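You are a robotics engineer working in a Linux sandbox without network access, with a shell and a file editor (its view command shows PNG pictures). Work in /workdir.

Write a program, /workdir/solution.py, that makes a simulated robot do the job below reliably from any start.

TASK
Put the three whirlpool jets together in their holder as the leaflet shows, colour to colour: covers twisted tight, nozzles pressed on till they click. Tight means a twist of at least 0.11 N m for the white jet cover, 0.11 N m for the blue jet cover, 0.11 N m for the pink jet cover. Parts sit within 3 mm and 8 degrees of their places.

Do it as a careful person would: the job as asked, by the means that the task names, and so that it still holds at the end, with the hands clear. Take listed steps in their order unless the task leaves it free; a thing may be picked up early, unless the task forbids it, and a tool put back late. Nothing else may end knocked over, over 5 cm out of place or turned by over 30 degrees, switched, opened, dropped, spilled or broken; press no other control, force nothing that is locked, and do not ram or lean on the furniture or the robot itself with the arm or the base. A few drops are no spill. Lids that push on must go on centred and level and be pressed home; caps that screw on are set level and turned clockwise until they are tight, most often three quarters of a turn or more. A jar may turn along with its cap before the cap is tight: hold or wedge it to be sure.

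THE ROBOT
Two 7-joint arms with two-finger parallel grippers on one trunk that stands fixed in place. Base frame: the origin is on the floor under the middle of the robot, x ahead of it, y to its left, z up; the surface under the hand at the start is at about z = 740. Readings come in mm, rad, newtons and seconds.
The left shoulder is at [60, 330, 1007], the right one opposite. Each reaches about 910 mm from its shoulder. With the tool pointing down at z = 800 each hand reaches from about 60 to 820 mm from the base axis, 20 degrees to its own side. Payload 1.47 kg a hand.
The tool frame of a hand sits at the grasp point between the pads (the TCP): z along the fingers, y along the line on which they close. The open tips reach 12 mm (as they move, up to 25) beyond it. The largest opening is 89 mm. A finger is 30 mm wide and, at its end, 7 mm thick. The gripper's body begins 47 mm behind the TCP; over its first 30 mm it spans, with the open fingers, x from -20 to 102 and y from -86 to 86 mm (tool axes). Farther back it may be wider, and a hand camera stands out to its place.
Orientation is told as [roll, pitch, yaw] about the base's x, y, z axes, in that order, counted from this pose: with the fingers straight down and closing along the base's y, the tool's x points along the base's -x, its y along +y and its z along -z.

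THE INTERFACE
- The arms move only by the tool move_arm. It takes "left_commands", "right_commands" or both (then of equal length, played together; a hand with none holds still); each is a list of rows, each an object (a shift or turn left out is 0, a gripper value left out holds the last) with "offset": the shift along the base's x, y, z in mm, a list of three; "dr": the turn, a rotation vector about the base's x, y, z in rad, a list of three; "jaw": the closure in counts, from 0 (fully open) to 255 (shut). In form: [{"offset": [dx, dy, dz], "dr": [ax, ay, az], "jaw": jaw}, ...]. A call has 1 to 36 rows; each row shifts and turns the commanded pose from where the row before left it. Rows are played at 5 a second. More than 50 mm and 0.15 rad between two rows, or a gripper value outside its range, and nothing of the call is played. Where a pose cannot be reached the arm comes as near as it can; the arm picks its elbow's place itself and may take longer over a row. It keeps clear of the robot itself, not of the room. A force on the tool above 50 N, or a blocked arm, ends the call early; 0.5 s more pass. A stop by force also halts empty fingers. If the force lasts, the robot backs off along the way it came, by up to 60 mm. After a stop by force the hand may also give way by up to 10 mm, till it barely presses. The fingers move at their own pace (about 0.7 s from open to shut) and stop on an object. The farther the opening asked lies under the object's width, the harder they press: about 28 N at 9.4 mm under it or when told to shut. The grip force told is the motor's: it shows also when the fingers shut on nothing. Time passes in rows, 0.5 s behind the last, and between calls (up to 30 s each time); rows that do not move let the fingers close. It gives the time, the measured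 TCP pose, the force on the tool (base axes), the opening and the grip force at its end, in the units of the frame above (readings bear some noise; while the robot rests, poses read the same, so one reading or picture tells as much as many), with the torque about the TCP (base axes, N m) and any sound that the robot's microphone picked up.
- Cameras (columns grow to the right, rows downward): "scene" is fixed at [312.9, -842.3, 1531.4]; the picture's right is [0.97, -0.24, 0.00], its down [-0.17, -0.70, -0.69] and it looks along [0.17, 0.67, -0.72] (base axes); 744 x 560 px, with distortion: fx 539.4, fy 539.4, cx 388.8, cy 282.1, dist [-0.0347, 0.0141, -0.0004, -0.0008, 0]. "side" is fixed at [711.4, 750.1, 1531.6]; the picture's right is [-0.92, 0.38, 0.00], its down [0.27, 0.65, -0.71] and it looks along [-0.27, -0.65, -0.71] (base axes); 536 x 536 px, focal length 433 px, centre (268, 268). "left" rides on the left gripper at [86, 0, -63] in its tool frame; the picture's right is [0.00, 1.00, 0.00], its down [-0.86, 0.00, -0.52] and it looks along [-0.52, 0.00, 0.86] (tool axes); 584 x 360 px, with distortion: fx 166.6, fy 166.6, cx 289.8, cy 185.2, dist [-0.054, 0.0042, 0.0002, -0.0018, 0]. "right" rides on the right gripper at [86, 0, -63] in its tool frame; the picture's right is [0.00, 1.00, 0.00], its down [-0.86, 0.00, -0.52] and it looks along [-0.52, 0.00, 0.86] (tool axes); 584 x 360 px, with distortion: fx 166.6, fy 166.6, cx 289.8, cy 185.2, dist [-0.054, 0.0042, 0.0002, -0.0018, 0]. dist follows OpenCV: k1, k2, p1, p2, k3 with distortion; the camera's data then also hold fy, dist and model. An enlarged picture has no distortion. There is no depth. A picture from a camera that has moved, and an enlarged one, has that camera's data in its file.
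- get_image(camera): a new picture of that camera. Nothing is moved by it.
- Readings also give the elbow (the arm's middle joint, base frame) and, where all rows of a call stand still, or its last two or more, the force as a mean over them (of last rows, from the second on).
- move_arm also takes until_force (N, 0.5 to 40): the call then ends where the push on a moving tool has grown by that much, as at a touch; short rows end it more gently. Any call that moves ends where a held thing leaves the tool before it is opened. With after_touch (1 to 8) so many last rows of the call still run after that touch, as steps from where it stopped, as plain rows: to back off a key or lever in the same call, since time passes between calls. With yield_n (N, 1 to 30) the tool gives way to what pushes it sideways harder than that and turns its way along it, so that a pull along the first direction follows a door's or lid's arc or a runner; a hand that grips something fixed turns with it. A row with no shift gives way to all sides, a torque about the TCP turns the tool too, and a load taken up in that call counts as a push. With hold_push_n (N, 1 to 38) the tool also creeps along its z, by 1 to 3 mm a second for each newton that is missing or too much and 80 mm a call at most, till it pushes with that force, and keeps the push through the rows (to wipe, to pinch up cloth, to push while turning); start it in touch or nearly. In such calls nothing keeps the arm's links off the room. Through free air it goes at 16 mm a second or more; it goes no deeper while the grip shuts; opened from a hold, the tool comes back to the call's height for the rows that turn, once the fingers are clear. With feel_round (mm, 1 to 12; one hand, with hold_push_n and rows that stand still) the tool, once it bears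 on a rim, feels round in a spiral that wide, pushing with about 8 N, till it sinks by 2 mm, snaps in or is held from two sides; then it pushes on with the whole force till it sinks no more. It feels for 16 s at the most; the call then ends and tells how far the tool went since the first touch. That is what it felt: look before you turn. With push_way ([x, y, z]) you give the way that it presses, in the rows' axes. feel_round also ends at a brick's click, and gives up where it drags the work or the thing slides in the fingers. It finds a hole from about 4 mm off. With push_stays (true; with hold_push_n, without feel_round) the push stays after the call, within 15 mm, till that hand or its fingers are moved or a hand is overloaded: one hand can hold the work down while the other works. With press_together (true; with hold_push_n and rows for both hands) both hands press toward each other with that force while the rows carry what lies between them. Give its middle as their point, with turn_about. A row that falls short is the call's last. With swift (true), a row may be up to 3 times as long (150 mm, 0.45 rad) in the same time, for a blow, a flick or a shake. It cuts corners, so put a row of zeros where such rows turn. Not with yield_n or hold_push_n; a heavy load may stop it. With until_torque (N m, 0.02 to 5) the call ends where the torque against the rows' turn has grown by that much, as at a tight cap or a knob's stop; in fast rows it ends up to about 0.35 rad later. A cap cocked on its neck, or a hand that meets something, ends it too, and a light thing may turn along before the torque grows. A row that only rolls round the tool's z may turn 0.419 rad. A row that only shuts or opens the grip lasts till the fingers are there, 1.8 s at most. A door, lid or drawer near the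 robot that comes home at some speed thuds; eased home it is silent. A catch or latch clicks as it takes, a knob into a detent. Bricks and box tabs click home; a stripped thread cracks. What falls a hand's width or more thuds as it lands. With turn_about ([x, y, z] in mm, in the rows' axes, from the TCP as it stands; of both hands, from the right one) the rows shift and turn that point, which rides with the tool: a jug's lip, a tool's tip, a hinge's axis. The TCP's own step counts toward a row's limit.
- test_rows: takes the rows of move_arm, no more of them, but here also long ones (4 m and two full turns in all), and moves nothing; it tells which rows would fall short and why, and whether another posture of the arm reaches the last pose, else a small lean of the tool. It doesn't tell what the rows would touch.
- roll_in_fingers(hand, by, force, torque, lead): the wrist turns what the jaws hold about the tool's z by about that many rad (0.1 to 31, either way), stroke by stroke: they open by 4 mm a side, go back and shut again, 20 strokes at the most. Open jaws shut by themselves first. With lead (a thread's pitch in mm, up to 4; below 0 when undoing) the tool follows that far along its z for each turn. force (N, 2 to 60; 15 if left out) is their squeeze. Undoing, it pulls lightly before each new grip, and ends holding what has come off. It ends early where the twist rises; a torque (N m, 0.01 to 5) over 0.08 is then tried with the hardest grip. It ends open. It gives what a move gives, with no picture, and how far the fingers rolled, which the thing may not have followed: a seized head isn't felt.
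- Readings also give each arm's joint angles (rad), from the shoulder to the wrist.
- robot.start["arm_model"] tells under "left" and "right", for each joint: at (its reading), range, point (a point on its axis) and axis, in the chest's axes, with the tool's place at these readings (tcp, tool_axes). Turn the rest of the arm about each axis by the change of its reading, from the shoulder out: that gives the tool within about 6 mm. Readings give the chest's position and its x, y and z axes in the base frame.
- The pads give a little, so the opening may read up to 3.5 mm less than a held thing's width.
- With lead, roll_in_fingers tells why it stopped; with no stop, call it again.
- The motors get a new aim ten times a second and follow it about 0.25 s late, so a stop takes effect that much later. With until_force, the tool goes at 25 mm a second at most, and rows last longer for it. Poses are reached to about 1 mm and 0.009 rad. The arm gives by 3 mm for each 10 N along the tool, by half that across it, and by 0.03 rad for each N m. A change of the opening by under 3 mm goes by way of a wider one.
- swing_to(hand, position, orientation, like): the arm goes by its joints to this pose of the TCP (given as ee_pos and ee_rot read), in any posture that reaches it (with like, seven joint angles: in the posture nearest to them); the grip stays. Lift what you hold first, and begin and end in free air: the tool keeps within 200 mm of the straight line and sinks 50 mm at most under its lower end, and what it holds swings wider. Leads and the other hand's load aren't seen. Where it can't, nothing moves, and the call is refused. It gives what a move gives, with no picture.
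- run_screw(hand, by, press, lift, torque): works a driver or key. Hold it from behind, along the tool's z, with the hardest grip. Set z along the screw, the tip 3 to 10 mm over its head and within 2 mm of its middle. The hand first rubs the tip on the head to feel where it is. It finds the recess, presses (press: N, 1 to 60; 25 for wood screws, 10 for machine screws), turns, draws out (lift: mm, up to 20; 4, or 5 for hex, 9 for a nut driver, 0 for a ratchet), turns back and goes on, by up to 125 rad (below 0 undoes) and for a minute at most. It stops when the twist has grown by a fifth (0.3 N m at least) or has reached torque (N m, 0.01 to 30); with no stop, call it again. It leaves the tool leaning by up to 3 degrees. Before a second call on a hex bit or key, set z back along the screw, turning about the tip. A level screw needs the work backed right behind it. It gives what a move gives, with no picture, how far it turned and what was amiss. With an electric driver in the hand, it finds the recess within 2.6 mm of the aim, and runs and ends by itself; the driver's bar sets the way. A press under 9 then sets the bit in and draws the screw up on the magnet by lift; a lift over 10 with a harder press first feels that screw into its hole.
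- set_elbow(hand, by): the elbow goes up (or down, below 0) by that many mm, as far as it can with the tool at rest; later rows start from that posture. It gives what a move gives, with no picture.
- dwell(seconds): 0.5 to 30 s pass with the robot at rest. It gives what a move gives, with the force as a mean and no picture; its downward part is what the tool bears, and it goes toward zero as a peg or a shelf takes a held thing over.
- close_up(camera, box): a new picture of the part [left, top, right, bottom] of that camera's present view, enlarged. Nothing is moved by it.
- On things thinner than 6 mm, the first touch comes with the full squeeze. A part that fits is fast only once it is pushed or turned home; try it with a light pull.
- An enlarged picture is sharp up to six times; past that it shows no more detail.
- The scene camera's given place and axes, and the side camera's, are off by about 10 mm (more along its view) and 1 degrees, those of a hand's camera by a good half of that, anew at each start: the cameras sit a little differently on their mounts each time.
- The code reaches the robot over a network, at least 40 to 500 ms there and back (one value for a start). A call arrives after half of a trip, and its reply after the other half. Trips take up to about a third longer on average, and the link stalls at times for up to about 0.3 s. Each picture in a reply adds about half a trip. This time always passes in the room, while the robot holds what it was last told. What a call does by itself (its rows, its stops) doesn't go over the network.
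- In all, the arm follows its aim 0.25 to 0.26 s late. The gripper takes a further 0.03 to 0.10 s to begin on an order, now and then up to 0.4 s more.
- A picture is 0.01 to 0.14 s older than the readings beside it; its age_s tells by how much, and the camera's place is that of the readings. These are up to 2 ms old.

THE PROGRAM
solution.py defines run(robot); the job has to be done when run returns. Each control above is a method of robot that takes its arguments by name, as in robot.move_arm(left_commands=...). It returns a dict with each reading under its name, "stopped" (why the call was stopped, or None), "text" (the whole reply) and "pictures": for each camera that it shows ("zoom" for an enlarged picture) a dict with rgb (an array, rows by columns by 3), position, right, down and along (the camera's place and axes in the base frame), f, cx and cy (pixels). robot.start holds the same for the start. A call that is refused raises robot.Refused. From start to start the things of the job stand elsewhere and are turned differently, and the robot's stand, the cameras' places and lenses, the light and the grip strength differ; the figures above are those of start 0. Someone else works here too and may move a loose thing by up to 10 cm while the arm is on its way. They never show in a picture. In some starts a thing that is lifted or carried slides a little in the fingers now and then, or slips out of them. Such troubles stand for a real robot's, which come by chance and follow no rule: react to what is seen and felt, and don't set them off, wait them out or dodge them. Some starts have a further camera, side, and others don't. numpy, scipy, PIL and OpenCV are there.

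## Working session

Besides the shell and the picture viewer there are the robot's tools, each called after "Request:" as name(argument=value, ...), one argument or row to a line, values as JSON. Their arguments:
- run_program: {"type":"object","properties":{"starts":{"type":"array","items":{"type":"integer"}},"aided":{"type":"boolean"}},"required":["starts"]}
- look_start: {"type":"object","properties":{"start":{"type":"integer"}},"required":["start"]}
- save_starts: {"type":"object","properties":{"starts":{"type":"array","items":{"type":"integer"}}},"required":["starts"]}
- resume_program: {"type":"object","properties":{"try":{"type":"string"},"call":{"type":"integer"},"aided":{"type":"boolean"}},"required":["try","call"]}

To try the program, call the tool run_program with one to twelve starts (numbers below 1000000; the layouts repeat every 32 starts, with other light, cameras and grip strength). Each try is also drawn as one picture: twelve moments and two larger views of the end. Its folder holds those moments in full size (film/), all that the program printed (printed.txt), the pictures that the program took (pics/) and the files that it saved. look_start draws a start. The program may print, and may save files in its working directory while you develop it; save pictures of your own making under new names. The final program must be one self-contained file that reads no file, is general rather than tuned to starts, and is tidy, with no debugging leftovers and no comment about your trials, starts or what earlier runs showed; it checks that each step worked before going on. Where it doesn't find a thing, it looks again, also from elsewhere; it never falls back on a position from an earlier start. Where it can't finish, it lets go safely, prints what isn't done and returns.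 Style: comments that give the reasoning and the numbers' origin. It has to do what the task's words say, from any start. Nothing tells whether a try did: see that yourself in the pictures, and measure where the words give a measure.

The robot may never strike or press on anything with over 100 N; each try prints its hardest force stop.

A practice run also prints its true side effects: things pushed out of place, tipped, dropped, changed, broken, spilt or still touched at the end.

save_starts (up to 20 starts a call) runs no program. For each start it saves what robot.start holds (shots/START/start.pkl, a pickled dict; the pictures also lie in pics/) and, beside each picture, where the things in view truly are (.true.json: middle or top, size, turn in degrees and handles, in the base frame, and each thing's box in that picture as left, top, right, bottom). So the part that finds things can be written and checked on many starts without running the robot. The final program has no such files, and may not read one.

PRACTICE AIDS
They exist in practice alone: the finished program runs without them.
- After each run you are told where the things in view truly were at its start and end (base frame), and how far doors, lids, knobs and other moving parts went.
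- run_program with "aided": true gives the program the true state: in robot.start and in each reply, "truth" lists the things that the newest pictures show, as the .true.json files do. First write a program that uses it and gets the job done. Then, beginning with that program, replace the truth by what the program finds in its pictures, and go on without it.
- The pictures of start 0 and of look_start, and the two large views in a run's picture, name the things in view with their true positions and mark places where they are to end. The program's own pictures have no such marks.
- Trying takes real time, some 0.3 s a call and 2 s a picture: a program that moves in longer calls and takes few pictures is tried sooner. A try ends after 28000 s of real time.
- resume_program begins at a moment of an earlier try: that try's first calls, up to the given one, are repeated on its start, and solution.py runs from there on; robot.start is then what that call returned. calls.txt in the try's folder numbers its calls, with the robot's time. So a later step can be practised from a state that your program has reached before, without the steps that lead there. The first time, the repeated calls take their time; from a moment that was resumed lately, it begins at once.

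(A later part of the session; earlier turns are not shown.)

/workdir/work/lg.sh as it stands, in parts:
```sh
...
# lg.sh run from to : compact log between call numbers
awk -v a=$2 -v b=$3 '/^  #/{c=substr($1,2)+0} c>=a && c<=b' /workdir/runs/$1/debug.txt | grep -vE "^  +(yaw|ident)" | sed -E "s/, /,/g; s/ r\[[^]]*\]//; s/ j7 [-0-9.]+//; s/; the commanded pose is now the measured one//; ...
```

```bash
cd /workdir && for s in 1 2; do echo "-- $s"; grep -m1 -B11 -A8 TROUBLE runs/014_start$s/debug.txt | grep -vE "^  +(yaw|ident)" | sed -E "s/, /,/g; s/ r\[[^]]*\]//" | cut -c1-230; done; grep -H -B1 "^FREE" runs/014_*/debug.txt | sed 's/runs.014_//; s/.debug.txt//' | grep -v "^--"| cut -c1-110; grep -h "SEE bush" runs/014_start2/debug.txt
```

```text
-- 1
RING 0.944 [-0.08,-0.26,0.0] 0.004
  #85 t131 l n11  p[598.0,75.8,804.2] F[0.6,0.1,-1.0] M0.01 gap 5.5/27 j7 2.73 
  #86 pic close_up
LOAD housing 0.967 [0.01,-0.51,0.0] [-0.0,-0.0,0.01]
  #87 t134 l n6  p[599.6,76.0,796.3] F[0.4,0.1,-0.7] M-0.02 gap 5.5/27 j7 2.75 
  #88 t135 l n3  p[599.1,74.6,797.1] F[0.1,1.0,-1.1] M-0.02 gap 5.5/27 j7 2.75 
LINED [0.03,0.13,10.6]
  #89 t138 l n11 {'until_force': 8.0} p[600.0,73.9,790.7] F[-0.4,0.3,1.5] M-0.04 gap 5.5/27 j7 2.74 stopped in row 11 (left hand): the force on the tool changed by as much as was asked; the commanded pose now lies on the row's lin
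SUNK [0.96,-0.76,4.2]
  #90 t155 l n3 {'hold_push_n': 8.0,'feel_round': 4.0} p[597.8,74.9,789.9] F[0.14,0.96,7.22] M0.08 gap 6.2/27 j7 2.79 the left tool went since the first touch: [-2.8,1.0,-0.4]
FELT [-0.89,-0.07,3.41]
TROUBLE the housing stopped 3 mm over its seat
  #91 t158 l n9  p[592.7,75.7,829.0] F[-0.1,-0.2,-0.6] M0.0 gap 6.2/27 j7 2.81 
REST [436.0,96.0,740.15]
  #92 t166 l n36  p[456.9,93.9,803.9] F[-0.5,0.0,-0.8] M0.01 gap 6.2/27 j7 -1.72 
  #93 t169 l n9  p[429.5,96.6,789.5] F[0.4,-0.1,-0.6] M0.02 gap 6.2/27 j7 -2.57 
  #94 t172 l n13 {'until_force': 4.0} p[431.8,97.9,778.3] F[0.2,0.1,0.8] M0.0 gap 6.2/27 j7 -2.54 stopped in row 10 (left hand): the force on the tool changed by as much as was asked; the commanded pose now lies on the row's line,
SET [432.42,97.96,739.64]
  #95 t173 l n1  p[431.6,97.8,778.2] F[-0.12,0.07,-0.07] M0.0 gap 16.2/0 j7 -2.54 
  #96 t175 l n6  p[430.8,98.1,805.6] F[0.5,0.2,-0.5] M0.01 gap 16.2/0 j7 -2.61 
-- 2
SEE cover 1.0 moved [0.14,0.18,0.0] yaw -0.36
  #347 t607 r n2  p[711.5,-367.5,804.0] F[-1.1,-0.2,-0.7] M-0.01 gap 50.6/0 j7 -2.73 
  #348 t609 r n5 {'until_force': 8.0} p[710.9,-367.9,788.8] F[0.5,-0.6,0.1] M-0.02 gap 50.6/0 j7 -2.73 
  #349 t611 r n7 {'until_force': 8.0} p[710.4,-367.6,779.9] F[0.3,0.1,0.8] M0.01 gap 50.6/0 j7 -2.73 
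  #350 t612 r n1  p[710.4,-367.7,780.1] F[-0.09,0.16,0.38] M0.01 gap 37.0/24 j7 -2.73 
HELD [0.3,-0.09,41.22] gap 37.0
  #351 pic close_up
LOAD cover 0.977 [-0.27,0.18,0.0] [0.0,-0.0,-0.0]
  #352 t614 r n4  p[710.9,-367.2,788.1] F[0.2,0.0,-1.1] M0.01 gap 37.0/24 j7 -2.73 
  #353 t616 r n5  p[710.2,-366.4,836.7] F[1.1,0.5,-0.6] M0.01 gap 0.2/19 j7 -2.73 stopped in row 5 (right hand): the held thing left the tool; the commanded pose is now the measured one
TROUBLE the right hand did not get through: stopped in row 5 (right hand): the held thing left the tool; the commanded pose is now the measured one
  #354 t617 r n1  p[710.2,-366.4,836.6] F[0.09,-0.14,-0.01] M0.02 gap 10.3/0 j7 -2.73 
  #355 t620 r n9  p[710.7,-367.1,881.4] F[0.6,-0.1,0.7] M-0.04 gap 10.3/0 j7 -2.72 
  #356 t622 r n4  p[710.7,-366.4,931.0] F[0.08,0.32,0.1] M-0.02 gap 89.2/0 j7 -2.83 
  #357 pic get_image
  #358 pic close_up
FOUND cover 2 [712.94,-363.29,738.68] 138.916 0.0
start1-LOAD housing 0.69 [-0.27, 0.07, 0.0] [-0.0, -0.0, -0.0]
start1:FREE housing 0.871 [0.14, 0.01, -0.52] [-0.0, 0.01, -0.0]
start1-LOAD impeller 0.641 [0.56, 0.67, 0.0] [0.0, 0.0, 0.0]
start1:FREE impeller 0.699 [-0.06, 0.72, -1.16] [-0.0, -0.07, -0.0]
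start1-LOAD impeller 0.542 [-0.55, 0.78, -0.0] [0.0, 0.0, 0.0]
start1:FREE impeller 0.702 [-0.63, 0.9, -1.97] [0.0, -0.07, -0.0]
start1-LOAD impeller 0.678 [-0.12, -0.83, -0.0] [0.0, 0.0, 0.0]
start1:FREE impeller 0.632 [1.71, -0.91, 0.43] [0.0, 0.1, 0.0]
start12-LOAD impeller 0.696 [0.18, 0.2, -0.0] [0.0, 0.0, 0.0]
start12:FREE impeller 0.816 [0.03, 0.17, 0.64] [-0.0, 0.02, -0.0]
start12-LOAD impeller 0.654 [-0.08, -0.54, 0.0] [0.0, 0.0, 0.0]
start12:FREE impeller 0.78 [0.35, -0.59, -0.39] [0.0, 0.0, 0.0]
start12-LOAD impeller 0.648 [-0.04, -0.03, 0.0] [0.0, 0.0, 0.0]
start12:FREE impeller 0.843 [0.68, -0.03, -0.49] [-0.0, 0.02, -0.0]
start12-LOAD impeller 0.673 [0.21, 0.79, -0.0] [0.0, 0.0, 0.0]
start12:FREE impeller 0.732 [0.03, 0.81, -0.49] [0.0, -0.02, 0.0]
start13-LOAD impeller 0.686 [0.31, -0.77, 0.0] [0.0, 0.0, 0.0]
start13:FREE impeller 0.83 [-0.08, -0.84, 0.62] [-0.0, 0.0, 0.0]
start13-LOAD impeller 0.695 [0.08, 0.2, 0.0] [0.0, 0.0, 0.0]
start13:FREE impeller 0.748 [-0.23, 0.17, -0.72] [-0.0, -0.04, -0.0]
start13-LOAD impeller 0.636 [-0.02, 0.23, -0.0] [0.0, 0.0, 0.0]
start13:FREE impeller 0.755 [0.64, 0.28, -0.65] [-0.0, 0.01, -0.0]
start2-LOAD impeller 0.588 [-0.26, 0.05, 0.0] [0.0, 0.0, 0.0]
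start2:FREE impeller 0.694 [-0.09, 0.36, -1.78] [-0.0, -0.07, -0.0]
start2-LOAD impeller 0.688 [0.12, -0.25, 0.0] [0.0, 0.0, 0.0]
start2:FREE impeller 0.774 [0.9, -0.31, 0.54] [-0.0, 0.05, 0.0]
start2-LOAD impeller 0.649 [0.21, 0.0, 0.0] [0.0, 0.0, 0.0]
start2:FREE impeller 0.747 [0.14, -0.02, 0.48] [-0.0, 0.01, 0.0]
start2-LOAD impeller 0.631 [-0.55, -0.22, -0.19] [0.0, 0.0, 0.0]
start2:FREE impeller 0.75 [-1.75, -0.31, 0.39] [-0.0, -0.02, -0.0]
start2-LOAD impeller 0.667 [0.16, 0.21, 0.0] [0.0, 0.0, 0.0]
start2:FREE impeller 0.768 [0.74, 0.24, -0.41] [0.0, 0.02, 0.0]
start4-LOAD housing 0.563 [1.7, -0.66, -0.0] [0.0, 0.0, 0.04]
start4:FREE housing 0.884 [1.12, -0.76, 1.33] [0.0, -0.01, 0.04]
start4-LOAD housing 0.488 [2.06, 0.7, 0.02] [0.0, -0.0, -0.04]
start4:FREE housing 0.811 [0.65, -0.02, 2.89] [0.0, 0.0, -0.01]
start5-LOAD bush 0.587 [-0.88, -0.19, 0.01] [0.0, 0.0, 0.0]
start5:FREE bush 0.993 [1.04, 0.13, -1.7] [-0.0, -0.01, 0.0]
start5-LOAD impeller 0.69 [0.48, -0.49, 0.0] [0.0, 0.0, 0.0]
start5:FREE impeller 0.747 [0.64, -0.46, -0.02] [-0.0, 0.01, 0.0]
start5-LOAD impeller 0.608 [0.01, 0.87, -0.01] [0.0, 0.0, 0.0]
start5:FREE impeller 0.762 [-0.39, 0.86, -0.28] [0.0, -0.03, -0.0]
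start5-LOAD cover 0.69 [-0.37, 0.61, -0.0] [-0.0, -0.0, 0.0]
start5:FREE cover 0.722 [-2.6, 0.58, 0.12] [-0.0, 0.11, 0.05]
start9-LOAD impeller 0.643 [-0.0, 0.2, 0.0] [0.0, 0.0, 0.0]
start9:FREE impeller 0.843 [-0.22, 0.08, 1.3] [0.0, 0.03, 0.0]
start9-LOAD impeller 0.685 [0.74, 0.28, 0.16] [0.0, 0.0, 0.0]
start9:FREE impeller 0.794 [0.67, 0.06, -1.63] [-0.0, -0.06, -0.0]
start9-LOAD impeller 0.688 [-0.19, 0.6, -0.0] [0.0, 0.0, 0.0]
start9:FREE impeller 0.734 [0.12, 0.64, -0.26] [-0.0, 0.01, 0.0]
start9-LOAD cover 0.686 [0.91, -0.37, 0.0] [0.0, -0.0, -0.0]
start9:FREE cover 0.788 [0.71, -0.5, 0.67] [-0.0, 0.0, 0.01]
SEE bush 0.957 moved [-0.67, -0.08, 0.0] yaw 0.0
SEE bush 0.786 moved [0.65, -0.32, 0.0] yaw 0.0
SEE bush 0.914 moved [1.12, -0.7, 0.0] yaw 0.0
SEE bush 0.848 moved [0.43, -0.44, 0.0] yaw 0.0
SEE bush 0.89 moved [1.55, 0.02, 0.0] yaw 0.0
SEE bush 0.89 moved [-0.23, -0.34, 0.0] yaw 0.0
SEE bush 0.91 moved [-2.22, -1.24, 0.0] yaw 0.0
```

```bash
cd /workdir; wc -l src/*.py; cat work/build.sh; cat work/m5.py; cat src/a_head.py src/b_shapes.py
```

```text
   87 src/a_head.py
  155 src/b_shapes.py
  203 src/c_view.py
  237 src/d_arm.py
   77 src/e_calib.py
   62 src/f_table.py
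  124 src/g_parts.py
  182 src/h_plan.py
  382 src/i_job.py
 1509 total
#!/bin/bash
# build.sh [main.py] : dev build; no argument: final build
cd /workdir
if [ -n "$1" ]; then cat src/[a-y]_*.py work/dbg.py "work/$1" > solution.py; else cat src/[a-y]_*.py | grep -v '#DBG' > solution.py; fi
python3 -c "import ast;ast.parse(open('solution.py').read())" && wc -l solution.py
_run=run
def run(robot):
    try: _run(robot)
    finally: _save(robot)
"""Assemble three whirlpool jets in their holder, in the order of the leaflet.

Lengths are in mm, angles in rad, forces in N, all in the robot's base frame unless said otherwise.
"""
from dataclasses import dataclass, field
from functools import lru_cache
from itertools import product

import cv2
import numpy as np
from scipy import ndimage
from scipy.optimize import least_squares
from scipy.spatial.transform import Rotation

UP = np.array([0.0, 0.0, 1.0])
TABLE = 740.0


# ----------------------------------------------------------------------------------------------
# Geometry
# ----------------------------------------------------------------------------------------------

def turn(vector):
    return Rotation.from_rotvec(vector).as_matrix()


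def about_z(angle):
    return turn([0.0, 0.0, angle])


def rotvec(matrix):
    return Rotation.from_matrix(matrix).as_rotvec()


def wrap(angle, period=2 * np.pi):
    return (angle + period / 2) % period - period / 2


def heading(vector):
    return float(np.arctan2(vector[1], vector[0]))


def level(angle, length=1.0):
    """The horizontal vector of that heading."""
    return length * np.array([np.cos(angle), np.sin(angle), 0.0])


def at_height(point, z):
    return np.array([point[0], point[1], z], float)


def apart(a, b):
    """Horizontal distance."""
    return float(np.hypot(a[0] - b[0], a[1] - b[1]))


def box_corners(x, y, z):
    return np.array([[a, b, c] for a in x for b in y for c in z], float)


@dataclass
class Pose:
    """A frame: its origin p and its axes as the columns of R."""
    p: np.ndarray
    R: np.ndarray = field(default_factory=lambda: np.eye(3))

    def __matmul__(self, other):
        return Pose(self.p + self.R @ other.p, self.R @ other.R)

    def inverse(self):
        return Pose(-self.R.T @ self.p, self.R.T)

    def apply(self, points):
        return np.asarray(points, float) @ self.R.T + self.p

    def shifted(self, offset):
        return Pose(self.p + offset, self.R)

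    @property
    def yaw(self):
        return heading(self.R[:, 0])

    @property
    def tilt(self):
        return float(np.arccos(np.clip(self.R[2, 2], -1, 1)))


# ----------------------------------------------------------------------------------------------
# The things of the job. Sizes were measured in enlarged pictures from several sides, to about
# 0.3 mm. A part's frame has its origin in the middle of its underside and z along its axis.
# ----------------------------------------------------------------------------------------------

def arc(radius, z, centre=(0.0, 0.0), start=0.0, span=2 * np.pi, count=60):
    """Edge points as rows of [point, tangent]."""
    a = start + span * (np.arange(count) + 0.5) / count
    return np.column_stack([centre[0] + radius * np.cos(a), centre[1] + radius * np.sin(a),
                            np.full(count, float(z)), -np.sin(a), np.cos(a), np.zeros(count)])


def segment(a, b, count):
    """Edge points along a straight edge, short of its corners."""
    a, b = np.array(a, float), np.array(b, float)
    points = a + np.linspace(0.12, 0.88, count)[:, None] * (b - a)
    return np.hstack([points, np.tile((b - a) / np.linalg.norm(b - a), (count, 1))])


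def silhouette(profile, eye, count=90):
    """Edge points on the outline of a convex body of revolution, as seen from eye."""
    cloud = np.vstack([arc(r, z, count=96)[:, :3] for r, z in profile])
    sight = cloud.mean(0) - eye
    sight /= np.linalg.norm(sight)
    across = np.linalg.svd(sight[None])[2][1:]
    flat = (cloud - eye) @ across.T / ((cloud - eye) @ sight)[:, None]
    order = cv2.convexHull((1000 * flat).astype(np.float32), returnPoints=False)[:, 0]
    order = np.append(order, order[0])
    run = np.append(0, np.cumsum(np.linalg.norm(np.diff(flat[order], axis=0), axis=1)))
    where = (np.arange(count) + 0.5) / count * run[-1]
    k = np.searchsorted(run, where) - 1
    a, b = cloud[order[k]], cloud[order[k + 1]]
    points = a + ((where - run[k]) / (run[k + 1] - run[k]))[:, None] * (b - a)
    return np.hstack([points, (b - a) / np.linalg.norm(b - a, axis=1)[:, None]])


def hidden_by_drum(points, eye, radius, bottom, top):
    """Which points lie behind an upright cylinder round the z axis."""
    hidden = np.zeros(len(points), bool)
    if eye[2] > top:
        for z in np.linspace(bottom, top, 9):
            share = (z - points[:, 2]) / (eye[2] - points[:, 2])
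            crossing = points[:, :2] + share[:, None] * (eye[:2] - points[:, :2])
            hidden |= (share > 0) & (np.linalg.norm(crossing, axis=1) < radius)
    return hidden


RING_PITCH = 125.0
RING_INNER, RING_OUTER = 45.0, 51.1
PLATE_TOP, RING_TOP, LABEL_TOP = 7.7, 15.5, 8.3
LABEL_X = -67.3
PLATE_X, PLATE_Y = (-77.0, 60.0), 191.0


def holder_edges(eye):
    """The holder's frame: origin under the middle ring, y along the row, the slots toward -x."""
    edges = []
    for y in (-RING_PITCH, 0.0, RING_PITCH):
        # A colour label is 50 x 12 inside a black border 2 wide.
        for half_x, half_y in ((6.0, 25.0), (8.0, 27.0)):
            corners = [(LABEL_X + sx * half_x, y + sy * half_y, LABEL_TOP)
                       for sx, sy in ((1, 1), (-1, 1), (-1, -1), (1, -1))]
            for k in range(4):
                edges.append(segment(corners[k - 1], corners[k], 5 if k % 2 else 12))
        # A ring shows its outer foot toward the eye; on its far side, its inner foot and outer top.
        for radius, z, toward in ((RING_OUTER, PLATE_TOP, True), (RING_OUTER, RING_TOP, False),
                                  (RING_INNER, PLATE_TOP, False)):
            ring = arc(radius, z, (0.0, y), -np.pi + 0.35, 2 * np.pi - 0.7, 40)
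            outward = np.column_stack([ring[:, 4], -ring[:, 3]])
            facing = np.sum(outward * (eye[:2] - ring[:, :2]), axis=1) > 0
            edges.append(ring[facing == toward])
    return np.vstack(edges)


RIM_TOP, HOUSING_FLOOR = 28.0, 3.8
LUG_END, LUG_HALF, LUG_TOP = 53.0, 5.8, 11.6
STUD_CIRCLE, STUD_TOP, STUD_DOT = 34.0, 20.0, 3.2
KNOB_RADIUS, COVER_TOP = 19.0, 12.3


def lug_edges(eye):
    """The top of the housing's lug, which points along the housing's x."""
    edges = np.vstack([segment((45, LUG_HALF, LUG_TOP), (LUG_END, LUG_HALF, LUG_TOP), 8),
                       segment((45, -LUG_HALF, LUG_TOP), (LUG_END, -LUG_HALF, LUG_TOP), 8),
                       segment((LUG_END, -LUG_HALF, LUG_TOP), (LUG_END, LUG_HALF, LUG_TOP), 8)])
    return edges[~hidden_by_drum(edges[:, :3], eye, HOUSING.radius + 0.5, LUG_TOP, RIM_TOP)]


def stud_edges(eye):
    """The black dots on the cover's two studs, which lie on the cover's x axis."""
    edges = np.vstack([arc(STUD_DOT, STUD_TOP, (x, 0.0), count=16) for x in (STUD_CIRCLE, -STUD_CIRCLE)])
    return edges[~hidden_by_drum(edges[:, :3], eye, KNOB_RADIUS + 0.5, STUD_TOP, COVER.height)]


@dataclass(frozen=True, eq=False)
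class Shape:
    name: str
    radius: float
    height: float
    profile: tuple      # (radius, z) of the convex main body
    circles: tuple      # (radius, z) of the sharp circles that show from above
    skin: tuple         # (radius, z) of a circle on which its colour shows
    grip: float         # its width where it is held
    tips: float         # height of the fingertips over its underside when it is held
    marks: object = None        # gives the edges that tell its yaw; None for a round part
    period: float = 0.0         # the turn after which it looks the same

    def round_edges(self, eye):
        edges = [silhouette(self.profile, eye)]
        edges += [arc(r, z) for r, z in self.circles if eye[2] > z + 0.25 * np.hypot(*eye[:2])]
        return np.vstack(edges)

    def edges(self, eye):
        return np.vstack([self.round_edges(eye), self.marks(eye)]) if self.marks else self.round_edges(eye)

    def hull(self, margin=0.0):
        """Points round the whole part, lug included."""
        radius = margin + self.radius
        points = [arc(radius, z, count=24)[:, :3] for z in (-margin, self.profile[-1][1] + margin)]
        if self is HOUSING:
            points.append(box_corners((LUG_END + margin,), (-LUG_HALF, LUG_HALF), (0, LUG_TOP)))
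        return np.vstack(points)


# The housing is as wide as the open hand, so it is held by its steel pin. The impeller is held by
# the hub above its vanes (14 high), the cover by its knob.
HOUSING = Shape('housing', 44.0, 32.0, ((44.0, 1.3), (44.0, 26.7), (43.0, RIM_TOP)), ((40.0, RIM_TOP),),
                (42.0, RIM_TOP), 5.5, 14.0, lug_edges, 2 * np.pi)
BUSH = Shape('bush', 8.0, 8.0, ((8.0, 0.0), (8.0, 8.0)), ((8.0, 8.0), (4.25, 8.0)), (6.2, 8.0), 16.0, 1.3)
# Below z = 6 the impeller's rim is a mirror, which shows no edge against the table.
IMPELLER = Shape('impeller', 26.0, 25.0, ((26.2, 6.0), (26.0, 8.0)), ((7.9, 25.0), (3.25, 25.0)),
                 (18.0, 8.0), 15.5, 15.5)
COVER = Shape('cover', 48.0, 32.3, ((48.0, 0.6), (48.0, 11.0), (47.1, COVER_TOP)), (),
              (43.0, COVER_TOP), 37.0, 17.0, stud_edges, np.pi)
NOZZLE = Shape('nozzle', 9.5, 17.5, ((9.5, 0.0), (9.5, 11.0), (8.3, 14.8), (6.15, 17.0), (4.0, 17.5)),
               ((3.95, 17.5),), (6.5, 16.7), 19.0, 3.0)
# In the leaflet's order.
SHAPES = (HOUSING, BUSH, IMPELLER, COVER, NOZZLE)


@dataclass(eq=False)
class Part:
    shape: Shape
    pose: Pose
    ring: int = None    # the ring whose label has its colour; None where any ring will do

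    @property
    def middle(self):
        return self.pose.apply([0.0, 0.0, self.shape.height / 2])

    @property
    def top(self):
        return max(self.pose.apply([0.0, 0.0, self.shape.height])[2], self.pose.apply(self.shape.hull())[:, 2].max())
```

```bash
cd /workdir; cat src/d_arm.py
```

```text
# ----------------------------------------------------------------------------------------------
# An arm with its gripper and camera
# ----------------------------------------------------------------------------------------------

FULL_GAP = 89.0
FINGER_HALF = 15.0
# Shoulder to wrist. The arm stretches to 630; the rest is kept so that it can still be steered.
WRIST_REACH = 618.0
# How far a hand may go past the middle without meeting the other arm at rest.
OTHER_SIDE = 200.0
# Lengths of a row, played at 5 a second, and its turn, which has to stay under 0.15.
FAST, CARRY, SLOW = 40.0, 25.0, 2.5
ROW_TURN = 0.14


class Trouble(Exception):
    """A step did not work."""


class GiveUp(Exception):
    """The job can't be finished."""


def tool_axes(yaw, lean=0.0):
    """Fingers down, turned by yaw; lean > 0 tips them away from the camera's side."""
    return about_z(yaw) @ turn([0.0, -lean, 0.0]) @ np.diag([-1.0, 1.0, -1.0])


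def yaw_and_tipping(axes):
    """A tool's axes as a yaw and the level rotation vector that then tips it from the vertical."""
    across = np.cross(-UP, axes[:, 2])
    size = np.linalg.norm(across)
    tipping = across * np.arctan2(size, -axes[2, 2]) / max(size, 1e-9)
    return heading(turn(-tipping) @ axes[:, 1]) - np.pi / 2, tipping


def tip_depth(gap):
    """How far the tips reach beyond the TCP: they swing on 55 mm links (fitted to table touches)."""
    return 25.3 - 55.0 + np.sqrt(55.0 ** 2 - (gap / 2 - 8.5) ** 2)


def hand_hulls(gap):
    """Fingers, links and body as the corners of convex bodies, in the tool's axes."""
    tip, face = tip_depth(gap), gap / 2
    hulls = [box_corners((-38, 30), (-56, 56), (-75, -47))]
    for side in (1, -1):
        hulls.append(box_corners((-15, 15), (side * face, side * (face + 7)), (tip - 40, tip)))
        hulls.append(box_corners((-15, 15), (side * face, side * (face + 14)), (tip - 45, tip - 12)))
        hulls.append(np.vstack([box_corners((-19, 19), (side * (face + 2), side * (face + 22)), (tip - 32,)),
                                box_corners((-19, 19), (side * 5, side * (face / 2 + 64)), (-47,))]))
    return hulls


class Arm:
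    def __init__(self, link, name):
        self.link, self.name = link, name
        self.side = 1 if name == 'left' else -1
        model = link.robot.start['arm_model'][name]
        self.shoulder = np.array(link.robot.start['chest position']) + model['point'][1]
        self.lens = View(link.robot.start['pictures'][name])
        self.camera_in_tool = self.pose.inverse() @ self.lens.given
        self.mount = np.zeros(6)
        # The part in the fingers, with its pose in the tool's frame.
        self.load = None
        # Each arm errs by about 1 mm and each camera has its own cast, so each keeps its own measures.
        self.holder = self.table_hue = self.label_hues = None
        self.aim = self.pose

    def reading(self, key):
        return self.link.reply[f'{self.name}_{key}']

    @property
    def pose(self):
        return Pose(np.array(self.reading('ee_pos'), float),
                    Rotation.from_euler('xyz', self.reading('ee_rot')).as_matrix() @ tool_axes(0.0))

    @property
    def gap(self):
        return float(self.reading('finger_gap'))

    def bearing(self, point):
        return heading(point - self.shoulder)

    def wound(self, pose):
        """About how far the last joint is wound from its near end, 0 to 2 pi, in this pose."""
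        return (self.side * (yaw_and_tipping(pose.R)[0] - self.bearing(pose.p))) % (2 * np.pi)

    @property
    def winding(self):
        return self.reading('joint angles')[6] + np.pi

    def stretch(self, pose):
        """From the shoulder to the wrist, which lies 247 behind the TCP and 76 toward the shoulder."""
        z = pose.R[:, 2]
        outward = level(self.bearing(pose.p))
        outward -= (outward @ z) * z
        return float(np.linalg.norm(pose.p - 247.0 * z - 76.0 * outward / np.linalg.norm(outward) - self.shoulder))

    def reaches(self, pose):
        return (200.0 < self.stretch(pose) < WRIST_REACH and 0.15 < self.wound(pose) < 6.0
                and self.side * pose.p[1] > -OTHER_SIDE)

    def path(self, start, goal, winding, step):
        """Poses along a straight line; the yaw goes the way round that the last joint allows."""
        (yaw, tipping), (end_yaw, end_tipping) = yaw_and_tipping(start.R), yaw_and_tipping(goal.R)
        sweep = self.side * (self.wound(goal) - winding) + wrap(self.bearing(goal.p) - self.bearing(start.p))
        sweep += wrap(end_yaw - yaw - sweep)
        count = int(np.ceil(max(np.linalg.norm(goal.p - start.p) / step,
                                (abs(sweep) + np.linalg.norm(end_tipping - tipping)) / ROW_TURN, 0.5)))
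        return [Pose(start.p + s * (goal.p - start.p),
                     turn(tipping + s * (end_tipping - tipping)) @ tool_axes(yaw + s * sweep))
                for s in np.linspace(0, 1, count + 1)]

    def play(self, rows, **options):
        """Play rows, 36 to a call. Gives the reason of a stop, or None."""
        for first in range(0, len(rows), 36):
            stopped = self.link.call('move_arm', **{f'{self.name}_commands': rows[first:first + 36]},
                                     **options)['stopped']
            if stopped:
                return stopped
        return None

    def move(self, *goals, step=FAST, gap=None, **options):
        """Go through the goals in straight lines; step is one row's length, or a list of one a goal.

        Gives the reason of a stop, or None.
        """
        poses, winding = [self.aim], self.winding
        for goal, length in zip(goals, np.broadcast_to(step, len(goals))):
            poses += self.path(poses[-1], goal, winding, length)[1:]
            winding = self.wound(goal)
        rows = [{'offset': (b.p - a.p).tolist(), 'dr': rotvec(b.R @ a.R.T).tolist()} for a, b in zip(poses, poses[1:])]
        rows.append({'offset': [0.0, 0.0, 0.0]})
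        if gap is not None:
            rows[0]['jaw'] = jaw_counts(gap)
        stopped = self.play(rows, **options)
        # Rows count from the commanded pose, which isn't told, so it is reckoned along. The readings
        # can't stand in for it: a fast move lands up to 4 mm off, and slow rows take that back.
        self.aim = goals[-1] if not stopped and self.is_at(goals[-1]) else self.pose
        return stopped

    def go(self, *goals, **options):
        """A move through free air, which has to arrive."""
        stopped = self.move(*goals, **options)
        if not stopped and not self.is_at(goals[-1]):
            stopped = self.move(goals[-1], step=10.0)
        if stopped or not self.is_at(goals[-1]):
            raise Trouble(f'the {self.name} hand did not get through: {stopped or "it fell short"}')

    def is_at(self, goal):
        return np.linalg.norm(self.pose.p - goal.p) < 8 and np.linalg.norm(rotvec(self.pose.R @ goal.R.T)) < 0.05

    def settle(self, within=0.6):
        """Bring the fingertips to where they are aimed. Each landing scatters, so only most of a miss is corrected."""
        for _ in range(3):
            miss = self.aim.apply([0, 0, 25.0]) - self.pose.apply([0, 0, 25.0])
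            twist = rotvec(self.aim.R @ self.pose.R.T)
            if np.linalg.norm(miss * [1, 1, 0.6]) < within and np.linalg.norm(twist) < 0.015:
                return
            shift = miss - np.cross(twist, 25.0 * self.aim.R[:, 2])
            self.play(2 * [{'offset': (0.4 * shift).tolist(), 'dr': (0.4 * twist).tolist()}] + [{'offset': [0, 0, 0]}])

    def lower(self, z, force, step=1.5):
        """Straight down to that height of the TCP, or to a touch. Tells whether it touched."""
        goal = Pose(at_height(self.aim.p, z), self.aim.R)
        stopped = self.move(goal, step=step, until_force=force)
        if stopped:
            self.aim = Pose(at_height(goal.p, self.pose.p[2]), goal.R)
        return bool(stopped)

    @property
    def swivel(self):
        """The third joint reads zero when the elbow is in the upright plane through shoulder and wrist."""
        return abs(self.reading('joint angles')[2])

    def raise_elbow(self):
        """Swing into the posture with the elbow in that plane. The tool may stray and sink by 50 meanwhile."""
        like = [-self.side * self.bearing(self.aim.p), 0.0, 0.0, 2.0, 0.0, 1.2, self.wound(self.aim) - np.pi]
        angles = Rotation.from_matrix(self.aim.R @ tool_axes(0.0).T).as_euler('xyz')
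        self.link.call('swing_to', hand=self.name, position=self.aim.p.tolist(), orientation=angles.tolist(), like=like)
        if not self.is_at(self.aim):
            self.aim = self.pose

    def set_gap(self, gap):
        self.play([{'jaw': jaw_counts(gap)}])

    def with_hand(self, picture, with_load):
        view = View(picture, self.mount)
        for corners in hand_hulls(self.gap):
            # Widened by 0.7 for the blur, or by 10 as long as the camera's place isn't known.
            margin = 0.7 if self.mount.any() else 10.0
            view.cover(self.pose.apply(corners + margin * np.sign(corners - corners.mean(0))))
        if self.load and not with_load:
            view.cover((self.pose @ self.load.pose).apply(self.load.shape.hull(3.0)))
        return view

    def look(self):
        """The hand camera's whole picture."""
        return self.with_hand(self.link.call('get_image', camera=self.name)['pictures'][self.name], False)

    def zoom(self, centre, radius, with_load=False):
        """An enlarged picture that holds the ball of that radius round the centre, as far as it is in view."""
        whole = self.lens
        whole.given = self.pose @ self.camera_in_tool
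        whole.set_mount(self.mount)
        sight = (centre - whole.camera.p) / np.linalg.norm(centre - whole.camera.p)
        across = np.linalg.svd(sight[None])[2][1:]
        size = np.array(whole.rgb.shape[1::-1], float)
        pixels = np.clip(whole.project(centre + arc(radius, 0, count=12)[:, :2] @ across), 0, size)
        # Past six times, an enlarged picture shows no more detail.
        half = size / 2 * np.clip(np.max(np.ptp(pixels, axis=0) / size), 1 / 6, 1)
        middle = np.clip((pixels.min(0) + pixels.max(0)) / 2, half, size - half)
        box = [int(round(v)) for v in np.append(middle - half, middle + half)]
        return self.with_hand(self.link.call('close_up', camera=self.name, box=box)['pictures']['zoom'], with_load)


def jaw_counts(gap):
    return int(round(np.clip(255 * (1 - gap / FULL_GAP), 0, 255)))


class Link:
    """The robot and its latest readings."""

    def __init__(self, robot):
        self.robot, self.reply = robot, robot.start
        self.arms = [Arm(self, 'left'), Arm(self, 'right')]

    def call(self, name, **arguments):
        try:
            reply = getattr(self.robot, name)(**arguments)
        except self.robot.Refused as refusal:
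            raise Trouble(f'{name} was refused: {refusal}') from refusal
        if 'left_ee_pos' in reply:
            self.reply = reply
        return reply
```

```bash
cd /workdir; cat src/h_plan.py
```

```text
# ----------------------------------------------------------------------------------------------
# Planning: which hand takes a part, how, and where it goes
# ----------------------------------------------------------------------------------------------

# The fingers come down this much wider than the part.
PLAY = 14.0
# Far parts are reached with a leaning hand. Leaning toward the camera's side soon brings that down to the table.
LEANS = (0.0, -0.2, 0.2, -0.33, 0.33, -0.45, -0.55, -0.65, -0.8)
# A cover comes tight half a turn after it is set on, and the thread draws it down by 2.6 meanwhile.
COVER_TURN, COVER_SEAT, COVER_DRAW = np.pi, 20.4, 2.6


@dataclass(frozen=True)
class Seat:
    """A part's place in the finished jet."""
    shape: Shape
    ring: int
    stud: int = 0

    def on_base(self):
        """Its pose in the frame of what carries it: a nozzle on the cover, the others on the housing."""
        if self.shape is NOZZLE:
            return Pose(np.array([self.stud * STUD_CIRCLE, 0.0, COVER_TOP]))
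        z = {HOUSING: 0.0, BUSH: HOUSING_FLOOR, IMPELLER: HOUSING_FLOOR + BUSH.height, COVER: COVER_SEAT}[self.shape]
        # The leaflet's view from above has the lugs toward the labels and the studs along the row.
        return Pose(z * UP, about_z(-np.pi / 2 if self.shape is COVER else 0.0))

    @property
    def base(self):
        return Seat(COVER if self.shape is NOZZLE else HOUSING, self.ring)

    def pose(self, holder):
        if self.shape is HOUSING:
            return holder @ Pose(np.array([0.0, (self.ring - 1) * RING_PITCH, PLATE_TOP]), about_z(np.pi))
        return self.base.pose(holder) @ self.on_base()

    @property
    def entry(self):
        """How far above its seat the part first meets the ring, pin, rim or stud."""
        if self.shape in (BUSH, IMPELLER):
            return HOUSING.height - self.on_base().p[2]
        return {HOUSING: RING_TOP - PLATE_TOP, COVER: RIM_TOP - COVER_SEAT, NOZZLE: STUD_TOP - COVER_TOP}[self.shape]

    def takes(self, part):
        return part.shape is self.shape and part.ring in (None, self.ring)


@dataclass
class Grasp:
    arm: Arm
    part: Part
    pose: Pose
    cost: float


@lru_cache(maxsize=None)
def hand_points(gap):
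    """Points all through the hand; the body, the camera and the wrist with 6 mm to spare."""
    blocks = [(corners, 7.0) for corners in hand_hulls(gap)[1:]]
    blocks += [(box_corners((-44, 36), (-62, 62), (-75, -41)), 14.0),
               (box_corners((36, 110), (-54, 54), (-95, -41)), 14.0),
               (box_corners((-52, 52), (-52, 52), (-250, -75)), 25.0)]
    points = []
    for corners, spacing in blocks:
        block = corners.reshape(2, 2, 2, 3)
        for axis in range(3):
            ends = np.take(block, 0, axis), np.take(block, 1, axis)
            count = int(np.linalg.norm(ends[1] - ends[0], axis=-1).max() / spacing) + 2
            block = np.linspace(*ends, count, axis=axis)
        points.append(block.reshape(-1, 3))
    return np.vstack(points)


def clearance(heights, pose, points):
    points = pose.apply(points)
    return float(np.min(points[:, 2] - heights[cell(points)]))


def strain(arm, pose):
    """A cost for poses near full stretch, where the arm is least sure."""
    return max(0.0, arm.stretch(pose) - 570.0) / 40.0


def grip_pose(part, yaw, lean):
    """The tool's pose that holds an upright part with the fingers' lowest corner at the height of its tips."""
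    axes = tool_axes(yaw, lean)
    if lean:
        # The part is held near that corner, which leaves it the most of the pads.
        inset = -9.0 * np.sign(axes[2, 0])
    else:
        # A nozzle is held off the middle, so that the fingers pass the cover's knob 4 mm farther out.
        inset = -4.0 if part.shape is NOZZLE else 0.0
    height = part.shape.tips + (FINGER_HALF - abs(inset)) * abs(np.sin(lean))
    return Pose(part.pose.p + height * UP - axes @ [inset, 0.0, tip_depth(part.shape.grip)], axes)


def grip_yaws(part):
    if part.shape is COVER:
        # On the flats between the knob's twelve lobes, with the studs beside the fingers, one in view.
        return part.pose.yaw + np.radians([15, 45, 135, 165, 195, 225, 315, 345])
    return part.pose.yaw + np.radians(np.arange(0, 360, 15))


def look_pose(tool, shape):
    """Set back from a seat, so that the camera sees it past the fingers and their load."""
    return tool.shifted(level(heading(tool.R[:, 0]), -max(45.0, shape.radius + 28.0)) + 40.0 * UP)


def seating(arm, held, seat, winding):
    """The best pose of the tool for setting a held part on its seat, as (cost, pose), or None."""
    target = seat.pose(arm.holder)
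    tool = target @ held.inverse()
    # The fingers have to stand upright to fit into the housing and past the knob.
    if tool.R[2, 2] > -np.cos(0.15):
        return None
    if seat.shape is HOUSING:
        # The camera has to see the lug.
        spins = [0.0] if abs(held.R[1, 0]) < 0.75 and held.R[0, 0] > 0 else []
    elif seat.shape is COVER:
        spins = [0.0, np.pi]
    elif seat.shape is NOZZLE:
        # The camera on the outer side, where the knob hides nothing.
        spins = [heading(seat.stud * target.R[:, 0]) - heading(tool.R[:, 0])]
    else:
        spins = np.radians(np.arange(0, 360, 20))
    options = []
    for spin in spins:
        tool = target @ Pose(np.zeros(3), about_z(spin)) @ held.inverse()
        # Clockwise unwinds the left wrist and winds the right one.
        after = arm.wound(tool) - arm.side * (COVER_TURN + 0.45) * (seat.shape is COVER)
        look = look_pose(tool, seat.shape)
        if arm.reaches(tool) and arm.reaches(look) and 0.15 < after < 6.0 and abs(arm.wound(look) - arm.wound(tool)) < 1:
            options.append((0.3 * abs(arm.wound(tool) - winding) + strain(arm, tool) + 0.5 * strain(arm, look), tool))
    return min(options, key=lambda option: option[0], default=None)


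def best_grasp(table, arms, active, parts, seat):
    """The cheapest grasp of one of the parts. One that can't go straight to the seat costs a set-down on the way."""
    best = None
    for part in parts:
        points = hand_points(part.shape.grip + PLAY)
        tight, roomy = (table.heights(margin, without=part) for margin in (3.0, 9.0))
        for arm, lean, yaw in product(arms, LEANS, grip_yaws(part)):
            pose = grip_pose(part, yaw, lean)
            cost = (strain(arm, pose) + 7.0 * abs(lean) + 0.3 * abs(arm.wound(pose) - arm.winding)
                    + 0.5 * (arm is not active) + apart(part.middle, seat.pose(arm.holder).p) / 400.0)
            if (best and cost + 10.0 * bool(lean) > best.cost) or not arm.reaches(pose) \
                    or not arm.reaches(pose.shifted(50.0 * UP)) or clearance(tight, pose, points) < 0:
                continue
            seated = seating(arm, pose.inverse() @ part.pose, seat, arm.wound(pose))
            cost += (seated[0] if seated else 10.0) + 2.0 * (clearance(roomy, pose, points) < 0)
            if best is None or cost < best.cost:
                best = Grasp(arm, part, pose, cost)
    return best


def resting_place(table, arms, arm, seat):
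    """A pose of the tool that sets its load on free table, where a hand can take it straight to the seat."""
    load, shape = arm.load, arm.load.shape
    takers = [other for other in arms if any(
        seating(other, grip_pose(Part(shape, Pose(np.zeros(3))), yaw, 0.0).inverse(), seat, 0.0)
        for yaw in grip_yaws(Part(shape, Pose(np.zeros(3)))))]
    heights = table.heights(4.0)
    room = CELL * cv2.distanceTransform((table.bare & (heights < TABLE)).astype(np.uint8), cv2.DIST_L2, 5)
    spots, room = MAP[::8, ::8].reshape(-1, 3), room[::8, ::8].ravel() - shape.radius
    here, goal = arm.pose @ load.pose, seat.pose(arm.holder).p
    costs = (np.linalg.norm((spots - here.p)[:, :2], axis=1) + np.linalg.norm((spots - goal)[:, :2], axis=1)
             + 8.0 * np.maximum(0, 45.0 - room))
    points = hand_points(shape.grip + PLAY)
    for k in sorted(np.flatnonzero(room > 14.0), key=costs.__getitem__):
        spot = at_height(spots[k], arm.holder.p[2])
        above = [(other, Pose(spot + 30.0 * UP, tool_axes(other.bearing(spot) + np.pi))) for other in takers]
        if not any(other.reaches(pose) and 260 < other.stretch(pose) < 590 for other, pose in above):
            continue
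        for spin in (0.0, 0.5, -0.5, 1.0, -1.0, 1.6, -1.6):
            yaw = here.yaw + arm.bearing(spot) - arm.bearing(here.p) + spin
            tool = Pose(spot, about_z(yaw)) @ load.pose.inverse()
            if arm.reaches(tool) and arm.reaches(tool.shifted(50.0 * UP)) and clearance(heights, tool, points) > 0:
                return tool
    raise Trouble('there is no free place to set the part down')
```

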